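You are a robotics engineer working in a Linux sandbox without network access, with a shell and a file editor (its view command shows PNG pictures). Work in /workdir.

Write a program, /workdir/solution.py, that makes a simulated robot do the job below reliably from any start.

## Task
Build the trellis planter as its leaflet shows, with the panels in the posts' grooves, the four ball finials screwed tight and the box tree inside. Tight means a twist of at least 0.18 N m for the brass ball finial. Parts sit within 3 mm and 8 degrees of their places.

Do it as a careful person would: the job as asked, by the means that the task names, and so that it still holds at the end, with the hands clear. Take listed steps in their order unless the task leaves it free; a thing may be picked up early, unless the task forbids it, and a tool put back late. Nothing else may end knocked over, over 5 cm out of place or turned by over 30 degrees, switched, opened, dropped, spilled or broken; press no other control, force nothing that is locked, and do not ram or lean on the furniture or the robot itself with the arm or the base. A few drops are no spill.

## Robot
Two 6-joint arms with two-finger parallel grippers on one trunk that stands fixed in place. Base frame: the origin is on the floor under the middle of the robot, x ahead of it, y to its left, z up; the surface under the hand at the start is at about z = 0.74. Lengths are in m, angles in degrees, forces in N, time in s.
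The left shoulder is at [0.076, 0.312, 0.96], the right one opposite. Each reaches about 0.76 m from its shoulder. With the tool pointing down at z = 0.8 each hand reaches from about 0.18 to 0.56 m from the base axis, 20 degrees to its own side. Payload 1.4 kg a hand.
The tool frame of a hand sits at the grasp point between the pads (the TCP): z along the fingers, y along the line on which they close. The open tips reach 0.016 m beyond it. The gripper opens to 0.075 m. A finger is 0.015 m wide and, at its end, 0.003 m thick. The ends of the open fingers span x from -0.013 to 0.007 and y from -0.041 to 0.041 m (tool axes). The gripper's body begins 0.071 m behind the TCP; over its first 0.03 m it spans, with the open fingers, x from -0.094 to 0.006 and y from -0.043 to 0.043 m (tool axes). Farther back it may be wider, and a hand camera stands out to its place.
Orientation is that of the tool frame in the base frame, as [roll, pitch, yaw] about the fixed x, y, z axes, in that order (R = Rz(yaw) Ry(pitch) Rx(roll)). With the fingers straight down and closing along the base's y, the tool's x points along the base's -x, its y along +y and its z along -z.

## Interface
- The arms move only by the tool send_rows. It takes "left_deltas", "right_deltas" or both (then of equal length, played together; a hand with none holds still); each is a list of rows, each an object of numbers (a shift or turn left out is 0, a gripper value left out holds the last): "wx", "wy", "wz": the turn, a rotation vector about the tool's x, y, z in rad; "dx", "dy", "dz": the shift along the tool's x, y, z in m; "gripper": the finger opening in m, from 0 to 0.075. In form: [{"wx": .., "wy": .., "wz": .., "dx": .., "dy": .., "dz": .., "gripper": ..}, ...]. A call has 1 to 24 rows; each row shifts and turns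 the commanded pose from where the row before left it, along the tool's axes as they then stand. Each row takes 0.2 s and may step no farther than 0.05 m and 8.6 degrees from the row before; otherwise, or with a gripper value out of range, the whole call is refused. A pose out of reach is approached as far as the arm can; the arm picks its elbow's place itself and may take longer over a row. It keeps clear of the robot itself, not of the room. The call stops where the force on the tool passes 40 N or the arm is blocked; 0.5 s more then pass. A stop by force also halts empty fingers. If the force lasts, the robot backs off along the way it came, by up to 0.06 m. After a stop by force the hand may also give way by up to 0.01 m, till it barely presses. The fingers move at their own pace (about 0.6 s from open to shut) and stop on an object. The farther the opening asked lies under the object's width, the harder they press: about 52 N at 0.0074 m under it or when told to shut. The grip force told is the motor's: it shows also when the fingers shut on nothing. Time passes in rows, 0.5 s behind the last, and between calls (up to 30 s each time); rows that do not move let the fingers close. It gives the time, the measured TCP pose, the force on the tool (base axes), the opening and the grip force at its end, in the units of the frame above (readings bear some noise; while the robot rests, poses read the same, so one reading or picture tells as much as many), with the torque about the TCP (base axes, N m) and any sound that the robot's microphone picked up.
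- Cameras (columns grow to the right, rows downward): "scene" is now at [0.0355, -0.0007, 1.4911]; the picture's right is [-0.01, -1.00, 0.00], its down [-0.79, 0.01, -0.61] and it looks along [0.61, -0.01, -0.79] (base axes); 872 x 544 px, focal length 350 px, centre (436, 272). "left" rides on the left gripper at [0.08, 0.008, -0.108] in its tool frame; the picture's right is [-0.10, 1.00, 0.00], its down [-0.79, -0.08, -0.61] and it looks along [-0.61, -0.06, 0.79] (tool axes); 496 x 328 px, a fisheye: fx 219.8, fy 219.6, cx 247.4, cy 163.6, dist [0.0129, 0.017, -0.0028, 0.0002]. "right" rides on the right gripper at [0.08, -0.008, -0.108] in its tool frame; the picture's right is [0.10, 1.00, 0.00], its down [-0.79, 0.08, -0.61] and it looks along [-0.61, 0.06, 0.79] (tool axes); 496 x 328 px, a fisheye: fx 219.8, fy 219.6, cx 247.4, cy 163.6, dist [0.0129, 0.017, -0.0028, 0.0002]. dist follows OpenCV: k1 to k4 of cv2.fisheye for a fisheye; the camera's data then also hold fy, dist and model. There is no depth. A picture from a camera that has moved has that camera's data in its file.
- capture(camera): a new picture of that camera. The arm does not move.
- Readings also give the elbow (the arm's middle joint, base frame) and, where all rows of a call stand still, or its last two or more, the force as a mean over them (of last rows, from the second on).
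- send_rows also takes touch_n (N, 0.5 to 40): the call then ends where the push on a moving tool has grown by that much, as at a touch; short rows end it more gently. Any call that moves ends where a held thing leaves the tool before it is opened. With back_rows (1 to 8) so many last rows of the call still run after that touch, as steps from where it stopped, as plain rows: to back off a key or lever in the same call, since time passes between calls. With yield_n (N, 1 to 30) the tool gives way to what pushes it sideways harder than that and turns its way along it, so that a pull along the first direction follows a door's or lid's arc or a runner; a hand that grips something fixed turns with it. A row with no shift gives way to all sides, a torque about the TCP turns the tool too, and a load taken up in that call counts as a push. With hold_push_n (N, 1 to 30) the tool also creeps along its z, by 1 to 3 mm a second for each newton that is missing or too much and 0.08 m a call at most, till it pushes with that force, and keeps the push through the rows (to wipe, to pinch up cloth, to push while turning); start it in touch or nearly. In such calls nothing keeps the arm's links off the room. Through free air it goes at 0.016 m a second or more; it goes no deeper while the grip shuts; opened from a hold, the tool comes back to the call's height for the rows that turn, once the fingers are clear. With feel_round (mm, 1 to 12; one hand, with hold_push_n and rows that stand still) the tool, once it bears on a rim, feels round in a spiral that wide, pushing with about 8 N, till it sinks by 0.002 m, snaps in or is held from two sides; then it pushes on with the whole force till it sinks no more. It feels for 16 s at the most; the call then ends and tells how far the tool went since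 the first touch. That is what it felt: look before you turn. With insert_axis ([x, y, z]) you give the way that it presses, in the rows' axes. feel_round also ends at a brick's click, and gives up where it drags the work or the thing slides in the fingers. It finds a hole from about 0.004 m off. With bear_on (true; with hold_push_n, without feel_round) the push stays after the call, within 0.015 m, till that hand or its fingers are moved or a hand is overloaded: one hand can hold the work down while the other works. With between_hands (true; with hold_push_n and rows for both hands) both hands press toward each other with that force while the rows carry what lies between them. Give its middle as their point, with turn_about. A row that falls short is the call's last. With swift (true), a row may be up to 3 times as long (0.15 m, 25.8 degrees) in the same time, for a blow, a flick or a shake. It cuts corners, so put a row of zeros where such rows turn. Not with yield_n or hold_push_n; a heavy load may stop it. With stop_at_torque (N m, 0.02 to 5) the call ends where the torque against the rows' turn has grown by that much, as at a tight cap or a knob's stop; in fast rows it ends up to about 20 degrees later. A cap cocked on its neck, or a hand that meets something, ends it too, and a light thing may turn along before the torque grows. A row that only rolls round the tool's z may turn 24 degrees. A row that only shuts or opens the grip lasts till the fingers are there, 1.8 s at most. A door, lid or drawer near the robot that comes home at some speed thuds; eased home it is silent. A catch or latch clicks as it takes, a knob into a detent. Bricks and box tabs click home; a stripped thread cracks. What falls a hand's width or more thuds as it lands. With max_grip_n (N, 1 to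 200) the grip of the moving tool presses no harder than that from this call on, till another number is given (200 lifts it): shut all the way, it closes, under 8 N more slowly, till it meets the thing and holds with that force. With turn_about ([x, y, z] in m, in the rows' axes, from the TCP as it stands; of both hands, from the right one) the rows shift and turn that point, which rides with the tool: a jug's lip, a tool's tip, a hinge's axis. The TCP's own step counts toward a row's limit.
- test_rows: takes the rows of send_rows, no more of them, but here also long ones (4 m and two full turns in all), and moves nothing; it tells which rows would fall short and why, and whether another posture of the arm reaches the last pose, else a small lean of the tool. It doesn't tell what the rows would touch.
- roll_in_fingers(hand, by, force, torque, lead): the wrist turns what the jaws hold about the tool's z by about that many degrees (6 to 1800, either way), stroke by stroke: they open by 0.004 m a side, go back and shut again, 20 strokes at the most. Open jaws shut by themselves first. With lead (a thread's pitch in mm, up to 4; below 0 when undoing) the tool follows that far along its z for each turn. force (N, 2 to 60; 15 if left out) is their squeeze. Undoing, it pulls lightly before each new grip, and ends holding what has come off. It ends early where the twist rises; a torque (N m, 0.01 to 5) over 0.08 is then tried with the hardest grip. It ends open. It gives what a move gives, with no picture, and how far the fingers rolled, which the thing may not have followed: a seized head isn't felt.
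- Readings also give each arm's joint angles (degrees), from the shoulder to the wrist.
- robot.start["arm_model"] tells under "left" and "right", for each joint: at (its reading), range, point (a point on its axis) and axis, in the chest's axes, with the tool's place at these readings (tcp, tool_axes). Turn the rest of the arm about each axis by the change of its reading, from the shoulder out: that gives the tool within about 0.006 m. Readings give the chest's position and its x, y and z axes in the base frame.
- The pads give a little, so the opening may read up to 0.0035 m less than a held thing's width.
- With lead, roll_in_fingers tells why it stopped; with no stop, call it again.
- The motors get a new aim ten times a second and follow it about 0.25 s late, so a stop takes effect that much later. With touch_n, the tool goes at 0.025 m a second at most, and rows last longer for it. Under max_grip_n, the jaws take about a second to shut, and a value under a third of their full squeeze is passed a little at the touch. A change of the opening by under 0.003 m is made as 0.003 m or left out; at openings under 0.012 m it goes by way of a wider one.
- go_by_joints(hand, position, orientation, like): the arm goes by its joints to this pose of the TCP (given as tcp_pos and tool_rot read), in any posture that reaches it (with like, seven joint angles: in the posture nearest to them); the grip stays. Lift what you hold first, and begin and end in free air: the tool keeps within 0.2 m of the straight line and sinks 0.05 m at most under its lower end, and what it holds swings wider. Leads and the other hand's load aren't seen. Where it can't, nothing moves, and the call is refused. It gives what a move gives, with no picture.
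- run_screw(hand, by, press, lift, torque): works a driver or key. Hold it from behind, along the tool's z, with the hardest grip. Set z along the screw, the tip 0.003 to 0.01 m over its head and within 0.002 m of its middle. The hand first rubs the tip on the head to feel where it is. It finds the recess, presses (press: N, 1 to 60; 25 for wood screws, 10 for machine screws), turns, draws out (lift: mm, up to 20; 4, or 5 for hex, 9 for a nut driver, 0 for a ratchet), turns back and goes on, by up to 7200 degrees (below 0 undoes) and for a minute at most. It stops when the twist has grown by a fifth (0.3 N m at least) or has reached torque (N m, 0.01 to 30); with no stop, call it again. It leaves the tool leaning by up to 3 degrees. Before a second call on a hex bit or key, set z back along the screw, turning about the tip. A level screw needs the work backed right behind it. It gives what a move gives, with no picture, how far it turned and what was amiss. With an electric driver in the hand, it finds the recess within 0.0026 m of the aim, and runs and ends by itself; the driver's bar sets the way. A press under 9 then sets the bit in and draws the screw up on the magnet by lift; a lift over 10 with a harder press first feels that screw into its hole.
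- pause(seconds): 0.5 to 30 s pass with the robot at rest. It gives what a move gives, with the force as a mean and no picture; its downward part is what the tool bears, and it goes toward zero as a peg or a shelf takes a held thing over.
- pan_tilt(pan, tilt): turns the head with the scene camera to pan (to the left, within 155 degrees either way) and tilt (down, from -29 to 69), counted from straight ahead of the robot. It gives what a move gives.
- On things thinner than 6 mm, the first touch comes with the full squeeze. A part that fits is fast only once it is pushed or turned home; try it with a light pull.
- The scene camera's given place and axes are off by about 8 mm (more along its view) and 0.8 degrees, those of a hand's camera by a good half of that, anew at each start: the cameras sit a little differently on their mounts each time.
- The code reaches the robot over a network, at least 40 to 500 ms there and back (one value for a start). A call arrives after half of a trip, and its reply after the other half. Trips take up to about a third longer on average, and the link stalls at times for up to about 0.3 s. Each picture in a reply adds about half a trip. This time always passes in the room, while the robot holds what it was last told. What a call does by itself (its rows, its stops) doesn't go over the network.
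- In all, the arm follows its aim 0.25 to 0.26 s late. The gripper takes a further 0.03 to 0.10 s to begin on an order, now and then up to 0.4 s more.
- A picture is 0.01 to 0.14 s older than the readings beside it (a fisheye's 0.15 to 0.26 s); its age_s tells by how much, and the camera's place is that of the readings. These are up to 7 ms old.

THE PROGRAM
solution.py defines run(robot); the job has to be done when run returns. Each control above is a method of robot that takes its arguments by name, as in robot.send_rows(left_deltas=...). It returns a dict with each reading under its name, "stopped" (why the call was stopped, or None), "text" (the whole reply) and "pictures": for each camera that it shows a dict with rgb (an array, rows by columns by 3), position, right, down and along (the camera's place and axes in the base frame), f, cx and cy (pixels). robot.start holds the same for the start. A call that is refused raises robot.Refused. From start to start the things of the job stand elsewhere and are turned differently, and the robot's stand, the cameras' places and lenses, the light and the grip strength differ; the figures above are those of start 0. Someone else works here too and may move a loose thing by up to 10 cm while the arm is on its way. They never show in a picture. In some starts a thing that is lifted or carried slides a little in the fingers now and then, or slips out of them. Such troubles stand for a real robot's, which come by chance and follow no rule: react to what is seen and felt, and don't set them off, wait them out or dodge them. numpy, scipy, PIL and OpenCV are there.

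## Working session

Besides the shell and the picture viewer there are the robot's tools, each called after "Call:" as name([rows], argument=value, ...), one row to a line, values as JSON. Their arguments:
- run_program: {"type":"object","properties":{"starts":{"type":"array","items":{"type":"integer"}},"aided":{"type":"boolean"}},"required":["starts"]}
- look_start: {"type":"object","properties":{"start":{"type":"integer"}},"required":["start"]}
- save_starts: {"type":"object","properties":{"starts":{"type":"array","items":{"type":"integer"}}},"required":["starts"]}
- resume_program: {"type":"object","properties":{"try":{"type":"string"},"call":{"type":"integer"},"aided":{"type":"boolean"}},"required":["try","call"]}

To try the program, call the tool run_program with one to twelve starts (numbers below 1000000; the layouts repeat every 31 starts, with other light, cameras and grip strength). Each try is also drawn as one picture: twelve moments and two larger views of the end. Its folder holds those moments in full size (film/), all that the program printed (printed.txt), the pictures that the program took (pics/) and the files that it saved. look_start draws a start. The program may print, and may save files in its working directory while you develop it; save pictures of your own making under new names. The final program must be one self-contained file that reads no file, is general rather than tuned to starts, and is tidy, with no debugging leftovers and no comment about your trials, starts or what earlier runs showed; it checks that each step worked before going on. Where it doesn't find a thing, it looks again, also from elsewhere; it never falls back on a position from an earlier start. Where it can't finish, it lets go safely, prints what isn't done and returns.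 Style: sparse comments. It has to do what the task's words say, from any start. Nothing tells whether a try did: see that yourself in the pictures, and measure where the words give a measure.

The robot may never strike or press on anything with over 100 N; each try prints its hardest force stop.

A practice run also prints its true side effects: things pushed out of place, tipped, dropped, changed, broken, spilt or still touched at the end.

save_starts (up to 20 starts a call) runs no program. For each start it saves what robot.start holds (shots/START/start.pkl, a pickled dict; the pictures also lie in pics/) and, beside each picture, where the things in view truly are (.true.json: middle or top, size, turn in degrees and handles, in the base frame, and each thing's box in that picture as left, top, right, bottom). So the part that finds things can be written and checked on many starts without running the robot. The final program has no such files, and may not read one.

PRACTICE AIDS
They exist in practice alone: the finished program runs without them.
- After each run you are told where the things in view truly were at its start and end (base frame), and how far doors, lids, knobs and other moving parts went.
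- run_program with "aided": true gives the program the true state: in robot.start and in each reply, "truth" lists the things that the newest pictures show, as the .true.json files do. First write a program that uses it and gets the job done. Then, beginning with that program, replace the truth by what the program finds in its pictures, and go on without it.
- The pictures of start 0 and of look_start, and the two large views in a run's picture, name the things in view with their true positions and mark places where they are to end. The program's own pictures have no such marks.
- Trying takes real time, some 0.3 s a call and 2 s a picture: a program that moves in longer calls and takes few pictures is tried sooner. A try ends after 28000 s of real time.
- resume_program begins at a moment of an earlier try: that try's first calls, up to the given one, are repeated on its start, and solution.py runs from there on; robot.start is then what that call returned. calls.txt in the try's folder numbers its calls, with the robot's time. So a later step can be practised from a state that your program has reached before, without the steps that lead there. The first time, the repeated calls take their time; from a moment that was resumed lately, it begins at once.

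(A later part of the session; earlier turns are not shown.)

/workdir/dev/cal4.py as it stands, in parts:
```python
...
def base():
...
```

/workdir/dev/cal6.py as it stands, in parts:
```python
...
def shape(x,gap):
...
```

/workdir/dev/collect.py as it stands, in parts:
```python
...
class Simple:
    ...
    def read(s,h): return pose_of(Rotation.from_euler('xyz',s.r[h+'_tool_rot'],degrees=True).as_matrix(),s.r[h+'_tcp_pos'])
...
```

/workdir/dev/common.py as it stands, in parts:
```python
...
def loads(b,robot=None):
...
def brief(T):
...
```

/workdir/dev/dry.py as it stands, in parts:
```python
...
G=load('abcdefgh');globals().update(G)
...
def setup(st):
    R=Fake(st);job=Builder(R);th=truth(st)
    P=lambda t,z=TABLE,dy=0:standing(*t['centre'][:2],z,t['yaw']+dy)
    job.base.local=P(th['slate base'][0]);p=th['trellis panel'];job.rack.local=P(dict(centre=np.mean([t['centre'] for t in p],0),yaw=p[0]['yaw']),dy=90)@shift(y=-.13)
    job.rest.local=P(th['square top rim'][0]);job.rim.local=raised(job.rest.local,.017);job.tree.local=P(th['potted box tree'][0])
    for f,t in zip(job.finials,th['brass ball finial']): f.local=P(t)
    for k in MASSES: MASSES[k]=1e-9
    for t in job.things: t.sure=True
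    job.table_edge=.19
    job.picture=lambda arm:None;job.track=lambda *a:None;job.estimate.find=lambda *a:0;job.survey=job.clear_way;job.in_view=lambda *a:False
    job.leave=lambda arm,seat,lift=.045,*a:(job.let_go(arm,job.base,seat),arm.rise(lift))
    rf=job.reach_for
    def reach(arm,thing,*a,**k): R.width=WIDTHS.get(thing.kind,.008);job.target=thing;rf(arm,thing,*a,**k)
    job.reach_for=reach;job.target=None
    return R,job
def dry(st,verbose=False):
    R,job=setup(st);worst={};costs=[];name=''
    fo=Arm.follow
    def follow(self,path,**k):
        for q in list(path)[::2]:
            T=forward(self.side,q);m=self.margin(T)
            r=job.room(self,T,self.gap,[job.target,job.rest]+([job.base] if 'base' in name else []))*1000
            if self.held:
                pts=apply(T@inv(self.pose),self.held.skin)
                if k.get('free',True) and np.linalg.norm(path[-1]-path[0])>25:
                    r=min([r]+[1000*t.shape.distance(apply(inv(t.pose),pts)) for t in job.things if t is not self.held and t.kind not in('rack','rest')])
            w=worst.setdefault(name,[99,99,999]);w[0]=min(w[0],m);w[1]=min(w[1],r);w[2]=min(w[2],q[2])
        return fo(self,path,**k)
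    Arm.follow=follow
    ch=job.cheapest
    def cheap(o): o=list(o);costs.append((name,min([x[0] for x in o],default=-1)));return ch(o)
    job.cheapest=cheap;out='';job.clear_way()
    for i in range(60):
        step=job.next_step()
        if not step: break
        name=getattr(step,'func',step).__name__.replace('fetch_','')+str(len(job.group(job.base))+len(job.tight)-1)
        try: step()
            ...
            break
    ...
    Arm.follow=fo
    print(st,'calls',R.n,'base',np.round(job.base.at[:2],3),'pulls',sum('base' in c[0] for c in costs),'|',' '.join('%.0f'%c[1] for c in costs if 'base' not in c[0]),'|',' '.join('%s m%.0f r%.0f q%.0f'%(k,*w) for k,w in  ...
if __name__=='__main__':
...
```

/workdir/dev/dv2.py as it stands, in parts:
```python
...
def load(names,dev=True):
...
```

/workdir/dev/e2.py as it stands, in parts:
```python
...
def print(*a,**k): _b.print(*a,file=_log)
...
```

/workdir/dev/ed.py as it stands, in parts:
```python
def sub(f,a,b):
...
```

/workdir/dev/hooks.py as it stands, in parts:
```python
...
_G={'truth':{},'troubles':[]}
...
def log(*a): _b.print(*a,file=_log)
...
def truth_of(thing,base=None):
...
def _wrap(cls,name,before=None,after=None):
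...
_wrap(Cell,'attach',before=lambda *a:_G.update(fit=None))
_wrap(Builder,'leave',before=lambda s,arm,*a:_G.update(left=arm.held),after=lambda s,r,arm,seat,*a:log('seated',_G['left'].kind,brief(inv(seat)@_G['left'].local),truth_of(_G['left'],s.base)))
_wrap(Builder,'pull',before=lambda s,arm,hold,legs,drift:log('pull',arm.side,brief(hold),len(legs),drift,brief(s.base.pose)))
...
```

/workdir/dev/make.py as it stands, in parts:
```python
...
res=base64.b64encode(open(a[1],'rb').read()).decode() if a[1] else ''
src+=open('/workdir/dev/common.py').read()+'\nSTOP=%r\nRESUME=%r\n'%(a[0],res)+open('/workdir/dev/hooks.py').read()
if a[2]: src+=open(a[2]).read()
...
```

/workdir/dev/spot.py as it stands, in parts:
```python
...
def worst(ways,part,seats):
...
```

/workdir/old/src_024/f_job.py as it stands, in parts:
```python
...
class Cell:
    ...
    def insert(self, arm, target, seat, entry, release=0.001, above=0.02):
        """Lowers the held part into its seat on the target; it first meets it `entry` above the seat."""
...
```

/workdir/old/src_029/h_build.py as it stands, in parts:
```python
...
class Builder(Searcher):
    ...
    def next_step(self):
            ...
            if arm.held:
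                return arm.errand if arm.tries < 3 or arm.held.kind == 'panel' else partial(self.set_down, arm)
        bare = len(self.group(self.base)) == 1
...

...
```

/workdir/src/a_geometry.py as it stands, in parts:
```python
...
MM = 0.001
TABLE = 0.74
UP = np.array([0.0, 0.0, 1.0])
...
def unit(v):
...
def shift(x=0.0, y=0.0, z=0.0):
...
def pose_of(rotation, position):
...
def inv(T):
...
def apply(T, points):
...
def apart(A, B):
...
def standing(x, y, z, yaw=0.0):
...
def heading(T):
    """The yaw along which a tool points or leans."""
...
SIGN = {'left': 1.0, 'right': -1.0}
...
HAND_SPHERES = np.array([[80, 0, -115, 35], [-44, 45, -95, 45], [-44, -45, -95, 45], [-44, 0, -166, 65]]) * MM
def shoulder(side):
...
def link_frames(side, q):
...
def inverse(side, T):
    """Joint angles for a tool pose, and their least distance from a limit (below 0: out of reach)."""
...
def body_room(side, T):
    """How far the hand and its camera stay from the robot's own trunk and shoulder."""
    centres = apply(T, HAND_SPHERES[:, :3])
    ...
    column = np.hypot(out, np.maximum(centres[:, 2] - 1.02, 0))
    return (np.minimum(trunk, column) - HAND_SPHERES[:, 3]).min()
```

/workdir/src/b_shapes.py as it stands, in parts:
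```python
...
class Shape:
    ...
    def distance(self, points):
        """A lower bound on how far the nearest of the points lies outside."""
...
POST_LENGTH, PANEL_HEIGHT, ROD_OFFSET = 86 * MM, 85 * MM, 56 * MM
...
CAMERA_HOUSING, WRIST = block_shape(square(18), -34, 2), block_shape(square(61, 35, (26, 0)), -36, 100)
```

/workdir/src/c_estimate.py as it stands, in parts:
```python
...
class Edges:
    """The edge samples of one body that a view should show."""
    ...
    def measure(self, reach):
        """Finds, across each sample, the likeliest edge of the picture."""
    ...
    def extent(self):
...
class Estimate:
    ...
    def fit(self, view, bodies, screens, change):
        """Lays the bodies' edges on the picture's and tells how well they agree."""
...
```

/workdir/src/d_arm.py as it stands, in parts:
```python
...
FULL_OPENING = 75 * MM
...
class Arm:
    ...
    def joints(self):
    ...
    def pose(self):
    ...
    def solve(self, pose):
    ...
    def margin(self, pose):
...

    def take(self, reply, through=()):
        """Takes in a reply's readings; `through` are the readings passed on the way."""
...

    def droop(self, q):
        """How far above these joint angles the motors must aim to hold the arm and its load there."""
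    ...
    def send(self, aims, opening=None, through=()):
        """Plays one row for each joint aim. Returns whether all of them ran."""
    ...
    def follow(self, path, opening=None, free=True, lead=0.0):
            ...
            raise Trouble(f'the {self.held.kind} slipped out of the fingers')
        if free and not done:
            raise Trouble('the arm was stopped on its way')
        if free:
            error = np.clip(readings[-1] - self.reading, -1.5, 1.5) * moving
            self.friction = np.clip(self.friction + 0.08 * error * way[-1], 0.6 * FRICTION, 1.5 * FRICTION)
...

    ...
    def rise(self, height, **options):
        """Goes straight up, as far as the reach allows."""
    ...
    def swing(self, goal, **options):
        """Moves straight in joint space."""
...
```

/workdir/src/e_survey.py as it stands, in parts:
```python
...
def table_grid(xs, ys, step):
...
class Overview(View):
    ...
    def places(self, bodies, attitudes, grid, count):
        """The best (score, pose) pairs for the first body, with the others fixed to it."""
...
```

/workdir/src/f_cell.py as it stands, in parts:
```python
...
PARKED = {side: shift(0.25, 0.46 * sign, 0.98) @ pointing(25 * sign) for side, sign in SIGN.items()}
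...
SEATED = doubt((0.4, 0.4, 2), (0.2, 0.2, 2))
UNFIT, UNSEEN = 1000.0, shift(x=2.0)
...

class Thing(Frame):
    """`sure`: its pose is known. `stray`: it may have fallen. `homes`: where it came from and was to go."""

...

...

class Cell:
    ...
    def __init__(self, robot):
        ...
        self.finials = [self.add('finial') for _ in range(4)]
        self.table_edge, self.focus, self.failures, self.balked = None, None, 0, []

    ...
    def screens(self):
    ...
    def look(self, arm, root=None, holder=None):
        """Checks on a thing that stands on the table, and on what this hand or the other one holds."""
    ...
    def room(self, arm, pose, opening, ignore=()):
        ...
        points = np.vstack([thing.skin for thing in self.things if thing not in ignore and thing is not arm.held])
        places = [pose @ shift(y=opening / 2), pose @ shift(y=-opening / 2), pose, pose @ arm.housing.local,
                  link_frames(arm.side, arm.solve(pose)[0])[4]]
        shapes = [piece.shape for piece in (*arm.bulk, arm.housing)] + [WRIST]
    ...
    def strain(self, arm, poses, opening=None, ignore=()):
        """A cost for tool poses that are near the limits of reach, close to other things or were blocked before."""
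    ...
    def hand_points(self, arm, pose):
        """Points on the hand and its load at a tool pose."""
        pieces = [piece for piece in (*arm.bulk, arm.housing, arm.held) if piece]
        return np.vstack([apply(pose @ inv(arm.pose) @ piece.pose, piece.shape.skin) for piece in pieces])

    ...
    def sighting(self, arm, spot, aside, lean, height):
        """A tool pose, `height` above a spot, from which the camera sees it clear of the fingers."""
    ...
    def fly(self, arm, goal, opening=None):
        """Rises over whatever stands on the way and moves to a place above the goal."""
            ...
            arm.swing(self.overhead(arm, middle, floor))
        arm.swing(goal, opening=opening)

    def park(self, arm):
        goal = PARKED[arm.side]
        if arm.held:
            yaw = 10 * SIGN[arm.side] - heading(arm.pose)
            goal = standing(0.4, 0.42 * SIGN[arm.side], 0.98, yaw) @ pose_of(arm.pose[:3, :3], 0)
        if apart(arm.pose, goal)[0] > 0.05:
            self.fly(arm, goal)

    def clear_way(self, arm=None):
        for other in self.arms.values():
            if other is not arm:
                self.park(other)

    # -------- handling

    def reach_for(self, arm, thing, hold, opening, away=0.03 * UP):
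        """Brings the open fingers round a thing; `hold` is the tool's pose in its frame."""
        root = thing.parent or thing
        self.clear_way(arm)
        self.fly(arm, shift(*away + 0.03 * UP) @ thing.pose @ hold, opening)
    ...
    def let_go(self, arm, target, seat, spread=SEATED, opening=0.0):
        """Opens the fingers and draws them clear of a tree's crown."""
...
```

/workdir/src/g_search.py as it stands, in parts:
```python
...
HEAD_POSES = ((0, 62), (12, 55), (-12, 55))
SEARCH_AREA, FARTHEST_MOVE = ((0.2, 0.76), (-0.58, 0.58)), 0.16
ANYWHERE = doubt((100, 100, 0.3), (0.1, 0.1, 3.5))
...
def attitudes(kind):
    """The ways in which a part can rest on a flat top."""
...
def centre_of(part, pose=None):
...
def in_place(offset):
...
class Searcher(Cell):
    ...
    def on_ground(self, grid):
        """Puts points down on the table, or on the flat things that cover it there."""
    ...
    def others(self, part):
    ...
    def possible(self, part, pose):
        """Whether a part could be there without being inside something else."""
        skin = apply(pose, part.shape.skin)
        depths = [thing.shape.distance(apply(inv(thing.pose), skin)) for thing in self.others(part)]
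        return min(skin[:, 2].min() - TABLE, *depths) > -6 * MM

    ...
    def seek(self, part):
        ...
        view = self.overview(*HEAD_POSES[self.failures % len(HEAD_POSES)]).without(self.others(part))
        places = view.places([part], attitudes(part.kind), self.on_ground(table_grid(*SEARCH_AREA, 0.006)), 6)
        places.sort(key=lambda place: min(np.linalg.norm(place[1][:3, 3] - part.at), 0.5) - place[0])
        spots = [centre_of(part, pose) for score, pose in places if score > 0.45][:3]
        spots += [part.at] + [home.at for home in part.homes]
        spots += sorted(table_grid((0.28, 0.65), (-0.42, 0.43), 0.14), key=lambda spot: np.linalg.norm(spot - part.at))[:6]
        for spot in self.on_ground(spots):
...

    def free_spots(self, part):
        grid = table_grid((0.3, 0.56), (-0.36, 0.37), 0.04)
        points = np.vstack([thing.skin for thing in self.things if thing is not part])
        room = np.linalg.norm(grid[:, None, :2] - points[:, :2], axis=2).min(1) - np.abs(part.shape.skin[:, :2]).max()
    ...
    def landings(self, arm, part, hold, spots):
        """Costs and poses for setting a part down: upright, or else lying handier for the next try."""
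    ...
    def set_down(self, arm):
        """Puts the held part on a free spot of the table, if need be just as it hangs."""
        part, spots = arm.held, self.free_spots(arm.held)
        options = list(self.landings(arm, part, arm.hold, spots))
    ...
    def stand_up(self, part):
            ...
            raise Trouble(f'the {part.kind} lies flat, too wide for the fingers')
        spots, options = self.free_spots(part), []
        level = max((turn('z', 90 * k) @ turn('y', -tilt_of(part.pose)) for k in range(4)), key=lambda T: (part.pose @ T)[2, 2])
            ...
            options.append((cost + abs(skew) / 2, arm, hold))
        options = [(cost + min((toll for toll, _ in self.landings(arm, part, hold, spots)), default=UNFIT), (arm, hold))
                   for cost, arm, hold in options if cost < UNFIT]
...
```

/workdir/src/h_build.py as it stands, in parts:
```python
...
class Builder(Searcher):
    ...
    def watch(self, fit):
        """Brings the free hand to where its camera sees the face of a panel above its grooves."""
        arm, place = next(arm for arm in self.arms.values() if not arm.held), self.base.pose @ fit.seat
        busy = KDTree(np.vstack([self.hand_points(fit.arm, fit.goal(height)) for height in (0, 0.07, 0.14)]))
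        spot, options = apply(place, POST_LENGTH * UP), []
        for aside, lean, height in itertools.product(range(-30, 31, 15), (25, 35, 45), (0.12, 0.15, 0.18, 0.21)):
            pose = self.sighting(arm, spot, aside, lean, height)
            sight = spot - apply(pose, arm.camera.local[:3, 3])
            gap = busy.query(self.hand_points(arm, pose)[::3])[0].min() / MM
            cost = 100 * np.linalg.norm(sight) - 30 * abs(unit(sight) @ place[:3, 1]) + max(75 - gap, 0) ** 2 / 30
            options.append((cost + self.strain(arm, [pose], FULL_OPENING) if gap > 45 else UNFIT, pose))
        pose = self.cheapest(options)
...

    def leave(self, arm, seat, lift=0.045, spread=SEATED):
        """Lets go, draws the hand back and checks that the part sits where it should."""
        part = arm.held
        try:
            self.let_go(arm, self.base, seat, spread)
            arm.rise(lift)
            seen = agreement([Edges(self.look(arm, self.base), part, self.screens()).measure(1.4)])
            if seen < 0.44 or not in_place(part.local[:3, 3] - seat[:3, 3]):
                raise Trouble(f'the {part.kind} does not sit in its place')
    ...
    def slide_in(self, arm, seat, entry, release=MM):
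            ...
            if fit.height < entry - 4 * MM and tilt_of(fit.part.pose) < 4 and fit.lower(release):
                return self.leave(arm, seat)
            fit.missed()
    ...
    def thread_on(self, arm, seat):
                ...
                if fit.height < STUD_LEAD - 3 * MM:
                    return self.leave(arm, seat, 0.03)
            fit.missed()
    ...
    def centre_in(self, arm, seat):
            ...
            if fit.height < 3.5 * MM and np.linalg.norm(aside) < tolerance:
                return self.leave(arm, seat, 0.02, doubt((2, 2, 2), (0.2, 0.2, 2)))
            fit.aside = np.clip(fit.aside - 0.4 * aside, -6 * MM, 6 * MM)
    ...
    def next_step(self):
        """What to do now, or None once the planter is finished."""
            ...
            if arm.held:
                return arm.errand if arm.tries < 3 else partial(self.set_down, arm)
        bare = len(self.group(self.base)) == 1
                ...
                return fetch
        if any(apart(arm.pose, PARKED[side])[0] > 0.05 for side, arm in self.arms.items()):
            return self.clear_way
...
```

```bash
cd /workdir/dev; cat show.py; python show.py 031_start72 321 326 327 328; cat t18.py
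```

```text
"""show.py run k1 k2 ... [-s scale] [-b x0,y0,x1,y1] [-c cols] [-r refit] [-n no overlay]"""
from dv2 import *
import argparse
globals().update(load('abcdefgh'))
def get(run,k,which='after'):
    d=pickle.load(open(glob.glob(f'/workdir/runs/{run}*')[0]+'/look%03d.pkl'%k,'rb'))
    job,cam,bodies,screens=loads(d[which])
    pic=dict(rgb=cv2.imdecode(d['png'],1),f=d['focal'][0],fy=d['focal'][1],cx=d['centre'][0]+.5,cy=d['centre'][1]+.5,dist=d['dist'])
    return job,View(pic,cam),bodies,screens,d
if __name__=='__main__':
    p=argparse.ArgumentParser();p.add_argument('run');p.add_argument('k',nargs='+',type=int);p.add_argument('-s',type=float,default=1.5);p.add_argument('-b');p.add_argument('-c',type=int,default=2);p.add_argument('-r',action='store_true');p.add_argument('-n',action='store_true');p.add_argument('-p',action='store_true')
    a=p.parse_args();ims=[]
    for k in a.k:
        job,v,bodies,screens,d=get(a.run,k,'after')
        if a.r: print(k,job.estimate.find(v,bodies,screens),d['a'])
        im=overlay(v,[] if a.n else bodies,screens,a.s)
        if a.b:
            b=[int(float(x)*a.s) for x in a.b.split(',')];im=im[b[1]:b[3],b[0]:b[2]].copy()
        cv2.putText(im,'%d %.2f'%(k,d['a']),(4,16),0,.55,(0,255,255),1,cv2.LINE_AA);ims.append(im)
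    mosaic(ims,min(a.c,len(ims)),'/workdir/v/a.png')
"""agreement of each just-seated part"""
from show import *
import re
res={}
for f in sorted(glob.glob('/workdir/runs/029*/log.txt')):
    run=f.split('/')[-2];L=open(f).read().split('\n')
    for i,l in enumerate(L):
        if l.startswith('seated'):
            kind=l.split()[1]
            for j in range(i-1,i-4,-1):
                k=int(L[j].split()[1]) if L[j].startswith('   look') else None
                if k and os.path.exists(f'/workdir/runs/{run}/look%03d.pkl'%k): break
            job,v,bodies,screens,d=get(run,k)
            arm=[a for a in job.arms.values() if a.camera is v.camera][0]
            c=[b for b in bodies if b.kind==kind]
            part=min(c,key=lambda b:np.linalg.norm((b.at-arm.pose[:3,3])[:2]))
            e=Edges(v,part,screens).measure(1.4)
            res.setdefault(kind,[]).append((round(agreement([e]),2),int(e.extent()),run[-2:],k))
for k,v in res.items(): print(k,len(v),sorted(v)[:9],'median',np.median([x[0] for x in v]),'least extent',min(x[1] for x in v))
```

View /workdir/v/a.png

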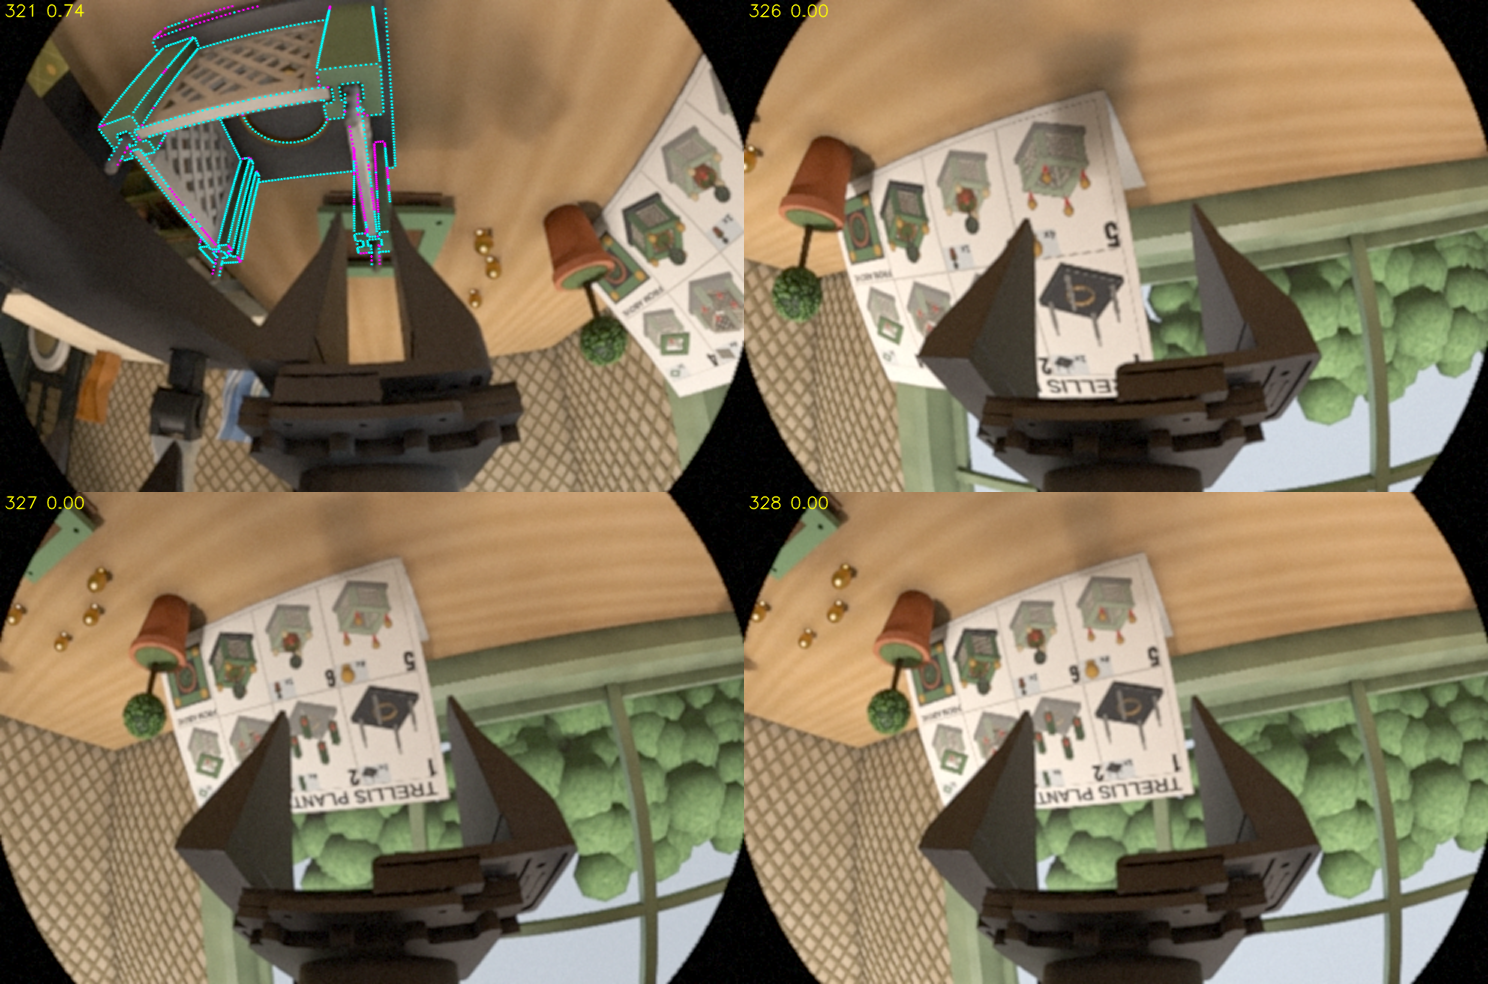

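```bash
cd /workdir; cp -r src old/src_031; cat dev/ed.py; cd dev; cat > t22.py <<'E'
from dv2 import *
globals().update(load('abcdefgh'))
job,n=loads(open('/workdir/runs/031_start69/state_0294.bin','rb').read())
def pts(side,q,wrist=True):
    arm=job.arms[side];F=link_frames(side,np.array(q,float));P=[job.hand_points(arm,F[-1])]
    if wrist: P+=[apply(F[4],WRIST.skin)]
    return np.vstack(P)
for r,l in (([67,-12,115,62,122,45],[53,17,103,51,84,-35]),([69,-12,116,60,123,46],[53,18,103,52,84,-34]),([48,-21,115,65,112,23],[55,24,94,63,91,-42]),([53,-6,101,76,111,36],[51,13,109,50,84,-34]),([63,-11,114,63,121,43],[53,19,100,52,84,-35]),([96,-17,119,59,131,61],[53,17,103,51,84,-35]),([73,-5,111,47,127,48],[38,28,88,51,73,-52])):
    for w in (0,1):
        a,b=pts('right',r,w),pts('left',l,w);d,i=KDTree(a).query(b);k=d.argmin();print(w,'%.0f'%(d[k]*1000),(a[i[k]]*1000).round(),(b[k]*1000).round(),end=' | ')
    print()
E
python t22.py
```

```text
def sub(f,a,b):
    f='/workdir/'+f
    s=open(f).read();assert a in s,(f,a);open(f,'w').write(s.replace(a,b))
0 3 [ 203.  -48. 1002.] [ 205.  -47. 1002.] | 1 3 [ 203.  -48. 1002.] [ 205.  -47. 1002.] | 
0 1 [ 217.  -43. 1013.] [ 217.  -43. 1013.] | 1 1 [ 217.  -43. 1013.] [ 217.  -43. 1013.] | 
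0 31 [ 264.  -70. 1106.] [ 268.  -40. 1098.] | 1 14 [ 264.  -70. 1106.] [ 267.  -59. 1113.] | 
0 43 [ 276.  -27. 1110.] [ 270.   15. 1104.] | 1 12 [ 283.  -39. 1102.] [ 294.  -41. 1101.] | 
0 4 [ 235.  -48. 1021.] [ 234.  -50. 1024.] | 1 2 [ 250.  -11. 1081.] [ 251.  -10. 1081.] | 
0 64 [147. -74. 993.] [205. -49. 991.] | 1 64 [147. -74. 993.] [205. -49. 991.] | 
0 59 [252. -46. 991.] [310. -32. 993.] | 1 59 [252. -46. 991.] [310. -32. 993.] | 
```

```bash
cd /workdir/dev; cat > e1.py <<'E'
from ed import sub
sub('src/a_geometry.py','''    """How far the hand and its camera stay from the robot's own trunk and shoulder."""''','''    """How far the hand and its camera stay from the robot's own trunk, shoulder and neck."""''')
sub('src/a_geometry.py','''    return (np.minimum(trunk, column) - HAND_SPHERES[:, 3]).min()''','''    neck = np.hypot(*centres[:, :2].T) - 0.085
    return (np.min([trunk, column, neck], axis=0) - HAND_SPHERES[:, 3]).min()''')
sub('src/d_arm.py','''    def take(self, reply, through=()):''','''    def wrist(self, pose):
        return link_frames(self.side, inverse(self.side, pose)[0])[4]

    def take(self, reply, through=()):''')
sub('src/d_arm.py','''        if free and not done:
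            raise''','''        if free and not done:
            passed = np.linalg.norm(path - self.reading, axis=1).argmin()
            self.send([q + self.droop(q) for q in path[passed::-1]])
            raise''')
sub('src/f_cell.py','''        places = [pose @ shift(y=opening / 2), pose @ shift(y=-opening / 2), pose, pose @ arm.housing.local,
                  link_frames(arm.side, arm.solve(pose)[0])[4]]''','''        places = [pose @ shift(y=opening / 2), pose @ shift(y=-opening / 2), pose, pose @ arm.housing.local, arm.wrist(pose)]''')
sub('src/f_cell.py','''        """Points on the hand and its load at a tool pose."""
        pieces = [piece for piece in (*arm.bulk, arm.housing, arm.held) if piece]
        return np.vstack([apply(pose @ inv(arm.pose) @ piece.pose, piece.shape.skin) for piece in pieces])''','''        """Points on the hand, its wrist and its load at a tool pose."""
        pieces = [piece for piece in (*arm.bulk, arm.housing, arm.held) if piece]
        points = [apply(pose @ inv(arm.pose) @ piece.pose, piece.shape.skin) for piece in pieces]
        return np.vstack([*points, apply(arm.wrist(pose), WRIST.skin)])''')
sub('src/f_cell.py','''        arm.swing(goal, opening=opening)

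    def park(self, arm):
        goal = PARKED[arm.side]
        if arm.held:
            yaw = 10 * SIGN[arm.side] - heading(arm.pose)
            goal = standing(0.4, 0.42 * SIGN[arm.side], 0.98, yaw) @ pose_of(arm.pose[:3, :3], 0)
        if apart(arm.pose, goal)[0] > 0.05:
            self.fly(arm, goal)

    def clear_way(self, arm=None):
        for other in self.arms.values():
            if other is not arm:
                self.park(other)
''','''        arm.swing(goal, opening=opening)
        self.latest = arm

    def other(self, arm):
        return next(other for other in self.arms.values() if other is not arm)

    def park(self, arm):
        goal = PARKED[arm.side]
        if arm.held:
            yaw = 10 * SIGN[arm.side] - heading(arm.pose)
            goal = standing(0.4, 0.42 * SIGN[arm.side], 0.98, yaw) @ pose_of(arm.pose[:3, :3], 0)
        if apart(arm.pose, goal)[0] > 0.05:
            self.fly(arm, goal)

    def clear_way(self, arm=None):
        """Parks the other hand, or both. The hand that came last leaves first; if it cannot, the other one does next time."""
        if arm is None or not at_side(self.other(arm)):
            first, self.latest = self.latest, self.other(self.latest)
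            self.park(first)
            self.park(self.other(first))
''')
sub('src/f_cell.py','''class Thing(Frame):''','''def at_side(arm):
    return apart(arm.pose, PARKED[arm.side])[0] < 0.05


class Thing(Frame):''')
E
python e1.py; grep -n "park\|clear_way" ../src/*.py
```

```text
../src/f_cell.py:203:    def park(self, arm):
../src/f_cell.py:211:    def clear_way(self, arm=None):
../src/f_cell.py:215:            self.park(first)
../src/f_cell.py:216:            self.park(self.other(first))
../src/f_cell.py:223:        self.clear_way(arm)
../src/g_search.py:47:        self.clear_way()
../src/g_search.py:132:        self.clear_way(arm)
../src/h_build.py:73:            self.park(arm)
../src/h_build.py:165:            self.park(fit.arm)
../src/h_build.py:349:                self.clear_way(arm)
../src/h_build.py:418:            return self.clear_way
../src/h_build.py:435:        steps = [self.free_hands] + [partial(self.set_down, arm) for arm in self.arms.values() if arm.held] + [self.clear_way]
../src/h_build.py:441:        print(f'Stopped because {reason}. Not done:', ', '.join(left) or 'parking the arms')
```

```bash
cd /workdir/dev; cat > e2.py <<'E'
from ed import sub
sub('src/f_cell.py','''        self.table_edge, self.focus, self.failures, self.balked = None, None, 0, []''','''        self.table_edge, self.focus, self.failures, self.balked, self.latest = None, None, 0, [], self.arms['left']''')
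sub('src/h_build.py','''        if any(apart(arm.pose, PARKED[side])[0] > 0.05 for side, arm in self.arms.items()):''','''        if not all(map(at_side, self.arms.values())):''')
sub('src/h_build.py','''        arm, place = next(arm for arm in self.arms.values() if not arm.held), self.base.pose @ fit.seat''','''        arm, place = self.other(fit.arm), self.base.pose @ fit.seat''')
sub('src/h_build.py','''        for aside, lean, height in itertools.product(range(-30, 31, 15), (25, 35, 45), (0.12, 0.15, 0.18, 0.21)):
            pose = self.sighting(arm, spot, aside, lean, height)
            sight = spot - apply(pose, arm.camera.local[:3, 3])
            gap = busy.query(self.hand_points(arm, pose)[::3])[0].min() / MM
            cost = 100 * np.linalg.norm(sight) - 30 * abs(unit(sight) @ place[:3, 1]) + max(75 - gap, 0) ** 2 / 30
            options.append((cost + self.strain(arm, [pose], FULL_OPENING) if gap > 45 else UNFIT, pose))''','''        for aside, lean, height in itertools.product(range(-45, 46, 15), (15, 25, 35, 45), (0.12, 0.15, 0.18, 0.21)):
            pose = self.sighting(arm, spot, aside, lean, height)
            sight = spot - apply(pose, arm.camera.local[:3, 3])
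            gap = busy.query(self.hand_points(arm, pose)[::3])[0].min() / MM
            cost = 100 * np.linalg.norm(sight) - 30 * abs(unit(sight) @ place[:3, 1]) + max(75 - gap, 0) ** 2 / 30
            options.append((cost + self.strain(arm, [pose], FULL_OPENING) if gap > 45 else UNFIT, pose))''')
sub('src/h_build.py','''    def leave(self, arm, seat, lift=0.045, spread=SEATED):
        """Lets go, draws the hand back and checks that the part sits where it should."""
        part = arm.held
        try:
            self.let_go(arm, self.base, seat, spread)
            arm.rise(lift)
            seen = agreement([Edges(self.look(arm, self.base), part, self.screens()).measure(1.4)])
            if seen < 0.44 or not in_place(part.local[:3, 3] - seat[:3, 3]):''','''    def leave(self, fit, lift=0.045, spread=SEATED):
        """Lets go, draws the hand back and checks that the part sits where it should."""
        part = fit.part
        try:
            self.let_go(fit.arm, self.base, fit.seat, spread)
            fit.arm.rise(lift)
            seen = max(agreement([Edges(self.look(arm, self.base), part, self.screens()).measure(1.4)]) for arm in fit.watchers)
            if seen < 0.44 or not in_place(part.local[:3, 3] - fit.seat[:3, 3]):''')
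sub('src/h_build.py','return self.leave(arm, seat)','return self.leave(fit)')
sub('src/h_build.py','return self.leave(arm, seat, 0.03)','return self.leave(fit, 0.03)')
sub('src/h_build.py','return self.leave(arm, seat, 0.02, ','return self.leave(fit, 0.02, ')
sub('src/h_build.py','''                return arm.errand if arm.tries < 3 else partial(self.set_down, arm)''','''                return arm.errand if arm.tries < 3 or arm.held.kind == 'panel' else partial(self.set_down, arm)''')
sub('src/g_search.py','''        """Whether a part could be there without being inside something else."""
        skin = apply(pose, part.shape.skin)
        depths = [thing.shape.distance(apply(inv(thing.pose), skin)) for thing in self.others(part)]
        return min(skin[:, 2].min() - TABLE, *depths) > -6 * MM''','''        """Whether a part could be there: on something, and not inside it."""
        skin = apply(pose, part.shape.skin)
        gaps = [thing.shape.distance(apply(inv(thing.pose), skin)) for thing in self.others(part)]
        return -6 * MM < min(skin[:, 2].min() - TABLE, *gaps) < 9 * MM''')
sub('src/g_search.py','''        places = view.places([part], attitudes(part.kind), self.on_ground(table_grid(*SEARCH_AREA, 0.006)), 6)
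        places.sort(key=lambda place: min(np.linalg.norm(place[1][:3, 3] - part.at), 0.5) - place[0])
        spots = [centre_of(part, pose) for score, pose in places if score > 0.45][:3]
        spots += [part.at] + [home.at for home in part.homes]
''','''        places = view.places([part], attitudes(part.kind), self.on_ground(table_grid(*WITHIN_REACH, 0.006)), 6)
        places.sort(key=lambda place: min(np.linalg.norm(place[1][:3, 3] - part.at), 0.5) - place[0])
        spots = [centre_of(part, pose) for score, pose in places if score > 0.45][:3] + [part.at]
        for home in part.homes:
            spots.insert(0 if np.linalg.norm(home.at - part.at) < 0.02 else len(spots), home.at)
''')
sub('src/g_search.py','''SEARCH_AREA, FARTHEST_MOVE = ((0.2, 0.76), (-0.58, 0.58)), 0.16''','''SEARCH_AREA, WITHIN_REACH, FARTHEST_MOVE = ((0.2, 0.76), (-0.58, 0.58)), ((0.2, 0.68), (-0.58, 0.58)), 0.16''')
sub('src/g_search.py','''    def free_spots(self, part):
        grid = table_grid((0.3, 0.56), (-0.36, 0.37), 0.04)
''','''    def free_spots(self, arm, part):
        grid = table_grid((0.3, 0.56), (-0.44, 0.45), 0.04)
        grid = grid[np.linalg.norm((grid - shoulder(arm.side))[:, :2], axis=1) < 0.5]
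''')
sub('src/g_search.py','self.free_spots(arm.held)','self.free_spots(arm, arm.held)')
sub('src/g_search.py','''        spots, options = self.free_spots(part), []''','''        spots, options = {arm: self.free_spots(arm, part) for arm in self.arms.values()}, []''')
sub('src/g_search.py','self.landings(arm, part, hold, spots)), default','self.landings(arm, part, hold, spots[arm])), default')
sub('dev/hooks.py',"""_wrap(Builder,'leave',before=lambda s,arm,*a:_G.update(left=arm.held),after=lambda s,r,arm,seat,*a:log('seated',_G['left'].kind,brief(inv(seat)@_G['left'].local),truth_of(_G['left'],s.base)))""","""_wrap(Builder,'leave',after=lambda s,r,fit,*a:log('seated',fit.part.kind,brief(inv(fit.seat)@fit.part.local),truth_of(fit.part,s.base)))
_agreement=agreement
def agreement(sets):
    a=_agreement(sets)
    if _sys._getframe(1).f_code.co_name=='<genexpr>': log('   confirmed %.2f of %.0f'%(a,sets[0].extent()))
    return a""")
sub('dev/dry.py',"job.leave=lambda arm,seat,lift=.045,*a:(job.let_go(arm,job.base,seat),arm.rise(lift))","job.leave=lambda fit,lift=.045,*a:(job.let_go(fit.arm,job.base,fit.seat),fit.arm.rise(lift))")
sub('dev/dry.py',"""            w=worst.setdefault(name,[99,99,999]);""","""            o=job.other(self);g=999
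            if not at_side(o): g=KDTree(job.hand_points(o,o.pose)).query(job.hand_points(self,T)[::2])[0].min()*1000
            w=worst.setdefault(name,[99,99,999,999]);w[3]=min(w[3],g);""")
sub('dev/dry.py',"'%s m%.0f r%.0f q%.0f'%(k,*w) for k,w in worst.items() if w[0]<2 or w[1]<4 or w[2]<33","'%s m%.0f r%.0f q%.0f g%.0f'%(k,*w) for k,w in worst.items() if w[0]<2 or w[1]<4 or w[2]<33 or w[3]<45")
sub('dev/dry.py',"    job.cheapest=cheap;","""    wa=job.watch
    def watch(fit):
        wa(fit);a=fit.watchers[1];place=job.base.pose@fit.seat;s=apply(place,POST_LENGTH*UP)-a.camera.at
        if verbose: print(a.side,a.joints.round(),brief(a.pose),'dist %.2f face %.2f'%(np.linalg.norm(s),abs(unit(s)@place[:3,1])))
    job.watch=watch
    job.cheapest=cheap;""")
E
python e2.py; time python dry.py 0; python dry.py 7
```

```text
right [ 12. -22. 122.  57.  50. -57.] [276.0 -172.1 1002.0 | -180.0 45.0 -102.5] dist 0.34 face 0.85
right [ 32.  -7. 112.  44.  55. -45.] [301.5 -65.1 1002.0 | -180.0 45.0 -93.3] dist 0.34 face 0.87
right [ 39. -35. 132.  44.  66. -26.] [210.5 -113.1 1002.0 | -180.0 45.0 -106.0] dist 0.34 face 0.24
right [ 50. -24. 127.  32.  92.   2.] [259.0 -72.3 1002.0 | 180.0 45.0 -132.9] dist 0.34 face 0.59
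0 calls 375 base [0.32 0.04] pulls 1 | 3 3 4 7 4 9 2 8 20 27 44 17 0 0 5 6 11 45 36 39 30 0 |  
right [ 20. -42. 125.  66.  56. -43.] [193.6 -177.3 1032.0 | -180.0 45.0 -106.7] dist 0.40 face 0.25
right [ 30.  -8. 113.  46.  54. -47.] [300.7 -79.7 1002.0 | -180.0 45.0 -94.0] dist 0.34 face 0.86
right [  9. -23. 123.  59.  49. -60.] [273.5 -186.1 1002.0 | -180.0 45.0 -103.4] dist 0.34 face 0.84
right [ 65. -21. 124.  37. 113.  25.] [229.6 -49.7 1002.0 | -180.0 45.0 -148.8] dist 0.34 face 0.74
7 calls 376 base [0.32 0.03] pulls 1 | 3 3 3 5 2 33 2 8 5 9 10 16 1 0 5 11 12 35 43 31 39 2 |  
real	0m12.421s
user	0m12.097s
sys	0m0.455s
```

```bash
cd /workdir/dev; cat > t23.py <<'E'
from dry import *
st=int(sys.argv[1])
R,job=setup(st)
def watch(fit):
    self=job
    arm, place = self.other(fit.arm), self.base.pose @ fit.seat
    busy = KDTree(np.vstack([self.hand_points(fit.arm, fit.goal(height)) for height in (0, 0.07, 0.14)]))
    spot, options = apply(place, POST_LENGTH * UP), []
    print('--- seat',spot.round(3),'holder',fit.arm.side,brief(fit.goal(0)))
    for aside, lean, height,s in itertools.product(range(-105, 106, 15), (0,15, 30, 45,60), (0.03,0.06,0.09,0.12, 0.15, 0.18),(-.7,0,.7)):
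        G['CLEAR_SIGHT']=unit([-.27,s,1])
        pose = self.sighting(arm, spot, aside, lean, height)
        if arm.margin(pose)<2: continue
        sight = spot - apply(pose, arm.camera.local[:3, 3])
        gap = busy.query(self.hand_points(arm, pose)[::3])[0].min() / MM
        face=abs(unit(sight) @ place[:3, 1])
        cost = 100 * np.linalg.norm(sight) - 30 * face + max(75 - gap, 0) ** 2 / 30
        if gap>45: options.append((round(cost + self.strain(arm, [pose], FULL_OPENING)),aside,lean,height,s,'d %.2f f %.2f g %.0f'%(np.linalg.norm(sight),face,gap),arm.solve(pose)[0].round().tolist(),brief(pose)))
    G['CLEAR_SIGHT']=unit([-.27,0,1])
    for o in sorted(options)[:4]: print(*o)
    for o in [o for o in sorted(options) if o[4]==0][:2]: print('   ',*o)
job.watch=watch;job.clear_way()
for i in range(18):
    job.next_step()()
E
python t23.py 0; python t23.py 7
```

```text
--- seat [ 0.32 -0.02  0.85] holder left [314.3 -16.0 847.2 | 180.0 10.0 180.0]
6 0 60 0.09 0.7 d 0.35 f 0.97 g 118 [-10.0, -19.0, 144.0, 12.0, 43.0, -39.0] [358.8 -250.0 942.0 | 180.0 60.0 -132.5]
6 15 60 0.09 0.7 d 0.35 f 0.97 g 105 [-8.0, 3.0, 123.0, 23.0, 35.0, -54.0] [418.0 -232.0 942.0 | 180.0 60.0 -117.5]
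8 30 60 0.09 0.7 d 0.35 f 0.90 g 97 [-3.0, 23.0, 97.0, 44.0, 31.0, -71.0] [470.6 -199.3 942.0 | -180.0 60.0 -102.5]
9 -15 45 0.12 0.7 d 0.34 f 0.86 g 69 [8.0, -29.0, 136.0, 30.0, 73.0, -18.0] [324.3 -226.8 972.0 | -180.0 45.0 -147.5]
    9 30 45 0.15 0 d 0.34 f 0.85 g 70 [12.0, -22.0, 122.0, 57.0, 50.0, -57.0] [276.0 -172.1 1002.0 | -180.0 45.0 -102.5]
    10 30 60 0.09 0 d 0.29 f 0.94 g 58 [7.0, -23.0, 144.0, 29.0, 35.0, -55.0] [279.4 -156.9 942.0 | -180.0 60.0 -102.5]
--- seat [0.32 0.1  0.85] holder left [314.3 96.0 847.2 | 180.0 10.0 180.0]
6 -15 60 0.09 0.7 d 0.35 f 0.95 g 125 [23.0, -26.0, 152.0, -4.0, 74.0, -10.0] [334.9 -140.7 942.0 | -180.0 60.0 -138.3]
6 0 60 0.09 0.7 d 0.35 f 0.98 g 122 [14.0, -6.0, 136.0, -3.0, 54.0, -24.0] [395.6 -128.8 942.0 | -180.0 60.0 -123.3]
7 -15 45 0.12 0.7 d 0.34 f 0.90 g 74 [29.0, -11.0, 125.0, 22.0, 81.0, -9.0] [357.9 -111.4 972.0 | -180.0 45.0 -138.3]
7 15 60 0.09 0.7 d 0.35 f 0.94 g 106 [13.0, 13.0, 114.0, 11.0, 42.0, -39.0] [451.2 -101.6 942.0 | 180.0 60.0 -108.3]
    8 30 45 0.15 0 d 0.34 f 0.87 g 73 [32.0, -7.0, 112.0, 44.0, 55.0, -45.0] [301.5 -65.1 1002.0 | -180.0 45.0 -93.3]
    8 30 60 0.09 0 d 0.29 f 0.96 g 59 [29.0, -7.0, 135.0, 9.0, 43.0, -39.0] [302.4 -49.6 942.0 | -180.0 60.0 -93.3]
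--- seat [0.26 0.04 0.85] holder left [264.1 48.2 853.0 | 180.0 20.0 90.0]
13 45 60 0.09 0.7 d 0.35 f 0.74 g 112 [15.0, 47.0, 58.0, 73.0, 30.0, -87.0] [480.5 -56.8 942.0 | 180.0 60.0 -76.0]
17 -45 45 0.12 0.7 d 0.34 f 0.56 g 72 [64.0, -43.0, 140.0, 50.0, 123.0, 40.0] [201.2 -161.2 972.0 | -180.0 45.0 -166.0]
19 30 60 0.09 0.7 d 0.35 f 0.55 g 116 [10.0, 24.0, 96.0, 42.0, 32.0, -69.0] [448.1 -109.5 942.0 | -180.0 60.0 -91.0]
25 15 60 0.09 0.7 d 0.35 f 0.32 g 123 [6.0, 4.0, 122.0, 21.0, 36.0, -52.0] [403.1 -152.1 942.0 | -180.0 60.0 -106.0]
    25 45 60 0.09 0 d 0.29 f 0.23 g 65 [17.0, 2.0, 122.0, 52.0, 30.0, -85.0] [290.6 -104.3 942.0 | 180.0 60.0 -76.0]
    27 15 45 0.15 0 d 0.34 f 0.24 g 74 [39.0, -35.0, 132.0, 44.0, 66.0, -26.0] [210.6 -113.1 1002.0 | -180.0 45.0 -106.0]
--- seat [0.38 0.04 0.85] holder left [376.1 48.2 853.0 | 180.0 20.0 90.0]
8 -30 45 0.12 -0.7 d 0.34 f 0.85 g 76 [82.0, 42.0, 54.0, 61.0, 130.0, 56.0] [212.8 197.5 972.0 | -180.0 45.0 -162.9]
18 -30 45 0.12 0.7 d 0.34 f 0.52 g 75 [31.0, -25.0, 134.0, 26.0, 100.0, 10.0] [324.1 -164.3 972.0 | -180.0 45.0 -162.9]
18 45 45 0.12 -0.7 d 0.34 f 0.53 g 74 [48.0, -29.0, 135.0, 39.0, 60.0, -35.0] [181.7 -76.9 972.0 | 180.0 45.0 -87.9]
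20 -45 45 0.15 0.7 d 0.41 f 0.70 g 124 [56.0, -40.0, 132.0, 58.0, 125.0, 44.0] [222.3 -186.4 1002.0 | -180.0 45.0 -177.9]
    21 -15 45 0.15 0 d 0.34 f 0.73 g 59 [65.0, -18.0, 123.0, 35.0, 113.0, 25.0] [233.9 -38.2 1002.0 | -180.0 45.0 -147.9]
    21 -15 45 0.18 0 d 0.40 f 0.73 g 110 [73.0, -26.0, 120.0, 49.0, 118.0, 32.0] [189.7 -65.9 1032.0 | -180.0 45.0 -147.9]
--- seat [0.26 0.03 0.85] holder left [264.0 35.8 847.2 | 180.0 10.0 90.0]
17 45 60 0.09 0.7 d 0.36 f 0.73 g 106 [13.0, 48.0, 55.0, 77.0, 30.0, -91.0] [488.3 -76.9 942.0 | -180.0 60.0 -76.7]
20 30 60 0.09 0.7 d 0.36 f 0.54 g 108 [7.0, 25.0, 94.0, 47.0, 31.0, -73.0] [453.0 -131.3 942.0 | -180.0 60.0 -91.7]
25 -45 45 0.12 -0.7 d 0.34 f 0.83 g 94 [94.0, 51.0, 37.0, 83.0, 134.0, 78.0] [106.8 198.0 972.0 | -180.0 45.0 -166.7]
25 -15 60 0.12 -0.7 d 0.50 f 0.97 g 290 [136.0, 28.0, 82.0, 74.0, 150.0, 95.0] [-128.9 55.9 972.0 | -180.0 60.0 -136.7]
    33 15 45 0.18 0 d 0.40 f 0.25 g 113 [20.0, -42.0, 125.0, 66.0, 56.0, -43.0] [193.6 -177.3 1032.0 | -180.0 45.0 -106.7]
    35 15 45 0.15 0 d 0.34 f 0.25 g 59 [36.0, -38.0, 132.0, 47.0, 65.0, -28.0] [208.6 -127.3 1002.0 | -180.0 45.0 -106.7]
--- seat [0.32 0.09 0.85] holder left [314.3 86.0 847.3 | -180.0 10.0 -180.0]
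2 30 60 0.09 0 d 0.30 f 0.96 g 68 [25.0, -9.0, 136.0, 12.0, 41.0, -42.0] [301.5 -68.6 942.0 | -180.0 60.0 -94.0]
4 45 60 0.09 0 d 0.30 f 0.95 g 66 [20.0, 11.0, 113.0, 41.0, 31.0, -72.0] [342.1 -68.1 942.0 | 180.0 60.0 -79.0]
5 15 60 0.09 0 d 0.30 f 0.91 g 66 [38.0, -24.0, 150.0, -1.0, 62.0, -18.0] [262.1 -58.5 942.0 | 180.0 60.0 -109.0]
7 -15 45 0.12 0.7 d 0.34 f 0.89 g 79 [27.0, -14.0, 127.0, 22.0, 80.0, -10.0] [354.5 -127.9 972.0 | -180.0 45.0 -139.0]
    2 30 60 0.09 0 d 0.30 f 0.96 g 68 [25.0, -9.0, 136.0, 12.0, 41.0, -42.0] [301.5 -68.6 942.0 | -180.0 60.0 -94.0]
    4 45 60 0.09 0 d 0.30 f 0.95 g 66 [20.0, 11.0, 113.0, 41.0, 31.0, -72.0] [342.1 -68.1 942.0 | 180.0 60.0 -79.0]
--- seat [ 0.32 -0.03  0.85] holder left [314.3 -26.0 847.3 | 180.0 10.0 -180.0]
4 30 60 0.09 0 d 0.30 f 0.94 g 66 [2.0, -23.0, 144.0, 35.0, 33.0, -61.0] [276.1 -175.4 942.0 | -180.0 60.0 -103.5]
4 45 60 0.09 0 d 0.30 f 0.97 g 65 [-1.0, 2.0, 122.0, 60.0, 30.0, -95.0] [316.3 -181.7 942.0 | 180.0 60.0 -88.5]
7 0 60 0.09 0.7 d 0.36 f 0.97 g 129 [-16.0, -19.0, 143.0, 17.0, 40.0, -44.0] [353.5 -272.2 942.0 | -180.0 60.0 -133.5]
7 15 60 0.09 0.7 d 0.36 f 0.97 g 117 [-12.0, 4.0, 122.0, 28.0, 34.0, -59.0] [416.1 -255.1 942.0 | 180.0 60.0 -118.5]
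    4 30 60 0.09 0 d 0.30 f 0.94 g 66 [2.0, -23.0, 144.0, 35.0, 33.0, -61.0] [276.1 -175.4 942.0 | -180.0 60.0 -103.5]
    4 45 60 0.09 0 d 0.30 f 0.97 g 65 [-1.0, 2.0, 122.0, 60.0, 30.0, -95.0] [316.3 -181.7 942.0 | 180.0 60.0 -88.5]
--- seat [0.38 0.03 0.85] holder left [376.0 38.3 846.0 | -180.0 20.0 90.0]
9 -30 45 0.12 -0.7 d 0.34 f 0.85 g 80 [82.0, 40.0, 57.0, 60.0, 130.0, 57.0] [210.3 189.6 972.0 | -180.0 45.0 -163.8]
17 -45 45 0.12 0.7 d 0.34 f 0.71 g 65 [50.0, -29.0, 135.0, 41.0, 122.0, 39.0] [265.6 -156.4 972.0 | 180.0 45.0 -178.8]
17 -15 45 0.15 0 d 0.34 f 0.74 g 63 [65.0, -21.0, 124.0, 37.0, 113.0, 25.0] [229.5 -49.7 1002.0 | -180.0 45.0 -148.8]
18 -30 45 0.12 0.7 d 0.34 f 0.53 g 80 [29.0, -28.0, 136.0, 27.0, 99.0, 9.0] [317.6 -178.6 972.0 | -180.0 45.0 -163.8]
    17 -15 45 0.15 0 d 0.34 f 0.74 g 63 [65.0, -21.0, 124.0, 37.0, 113.0, 25.0] [229.5 -49.7 1002.0 | -180.0 45.0 -148.8]
    19 0 45 0.15 0 d 0.34 f 0.60 g 66 [48.0, -27.0, 129.0, 33.0, 92.0, 2.0] [255.1 -84.9 1002.0 | -180.0 45.0 -133.8]
```

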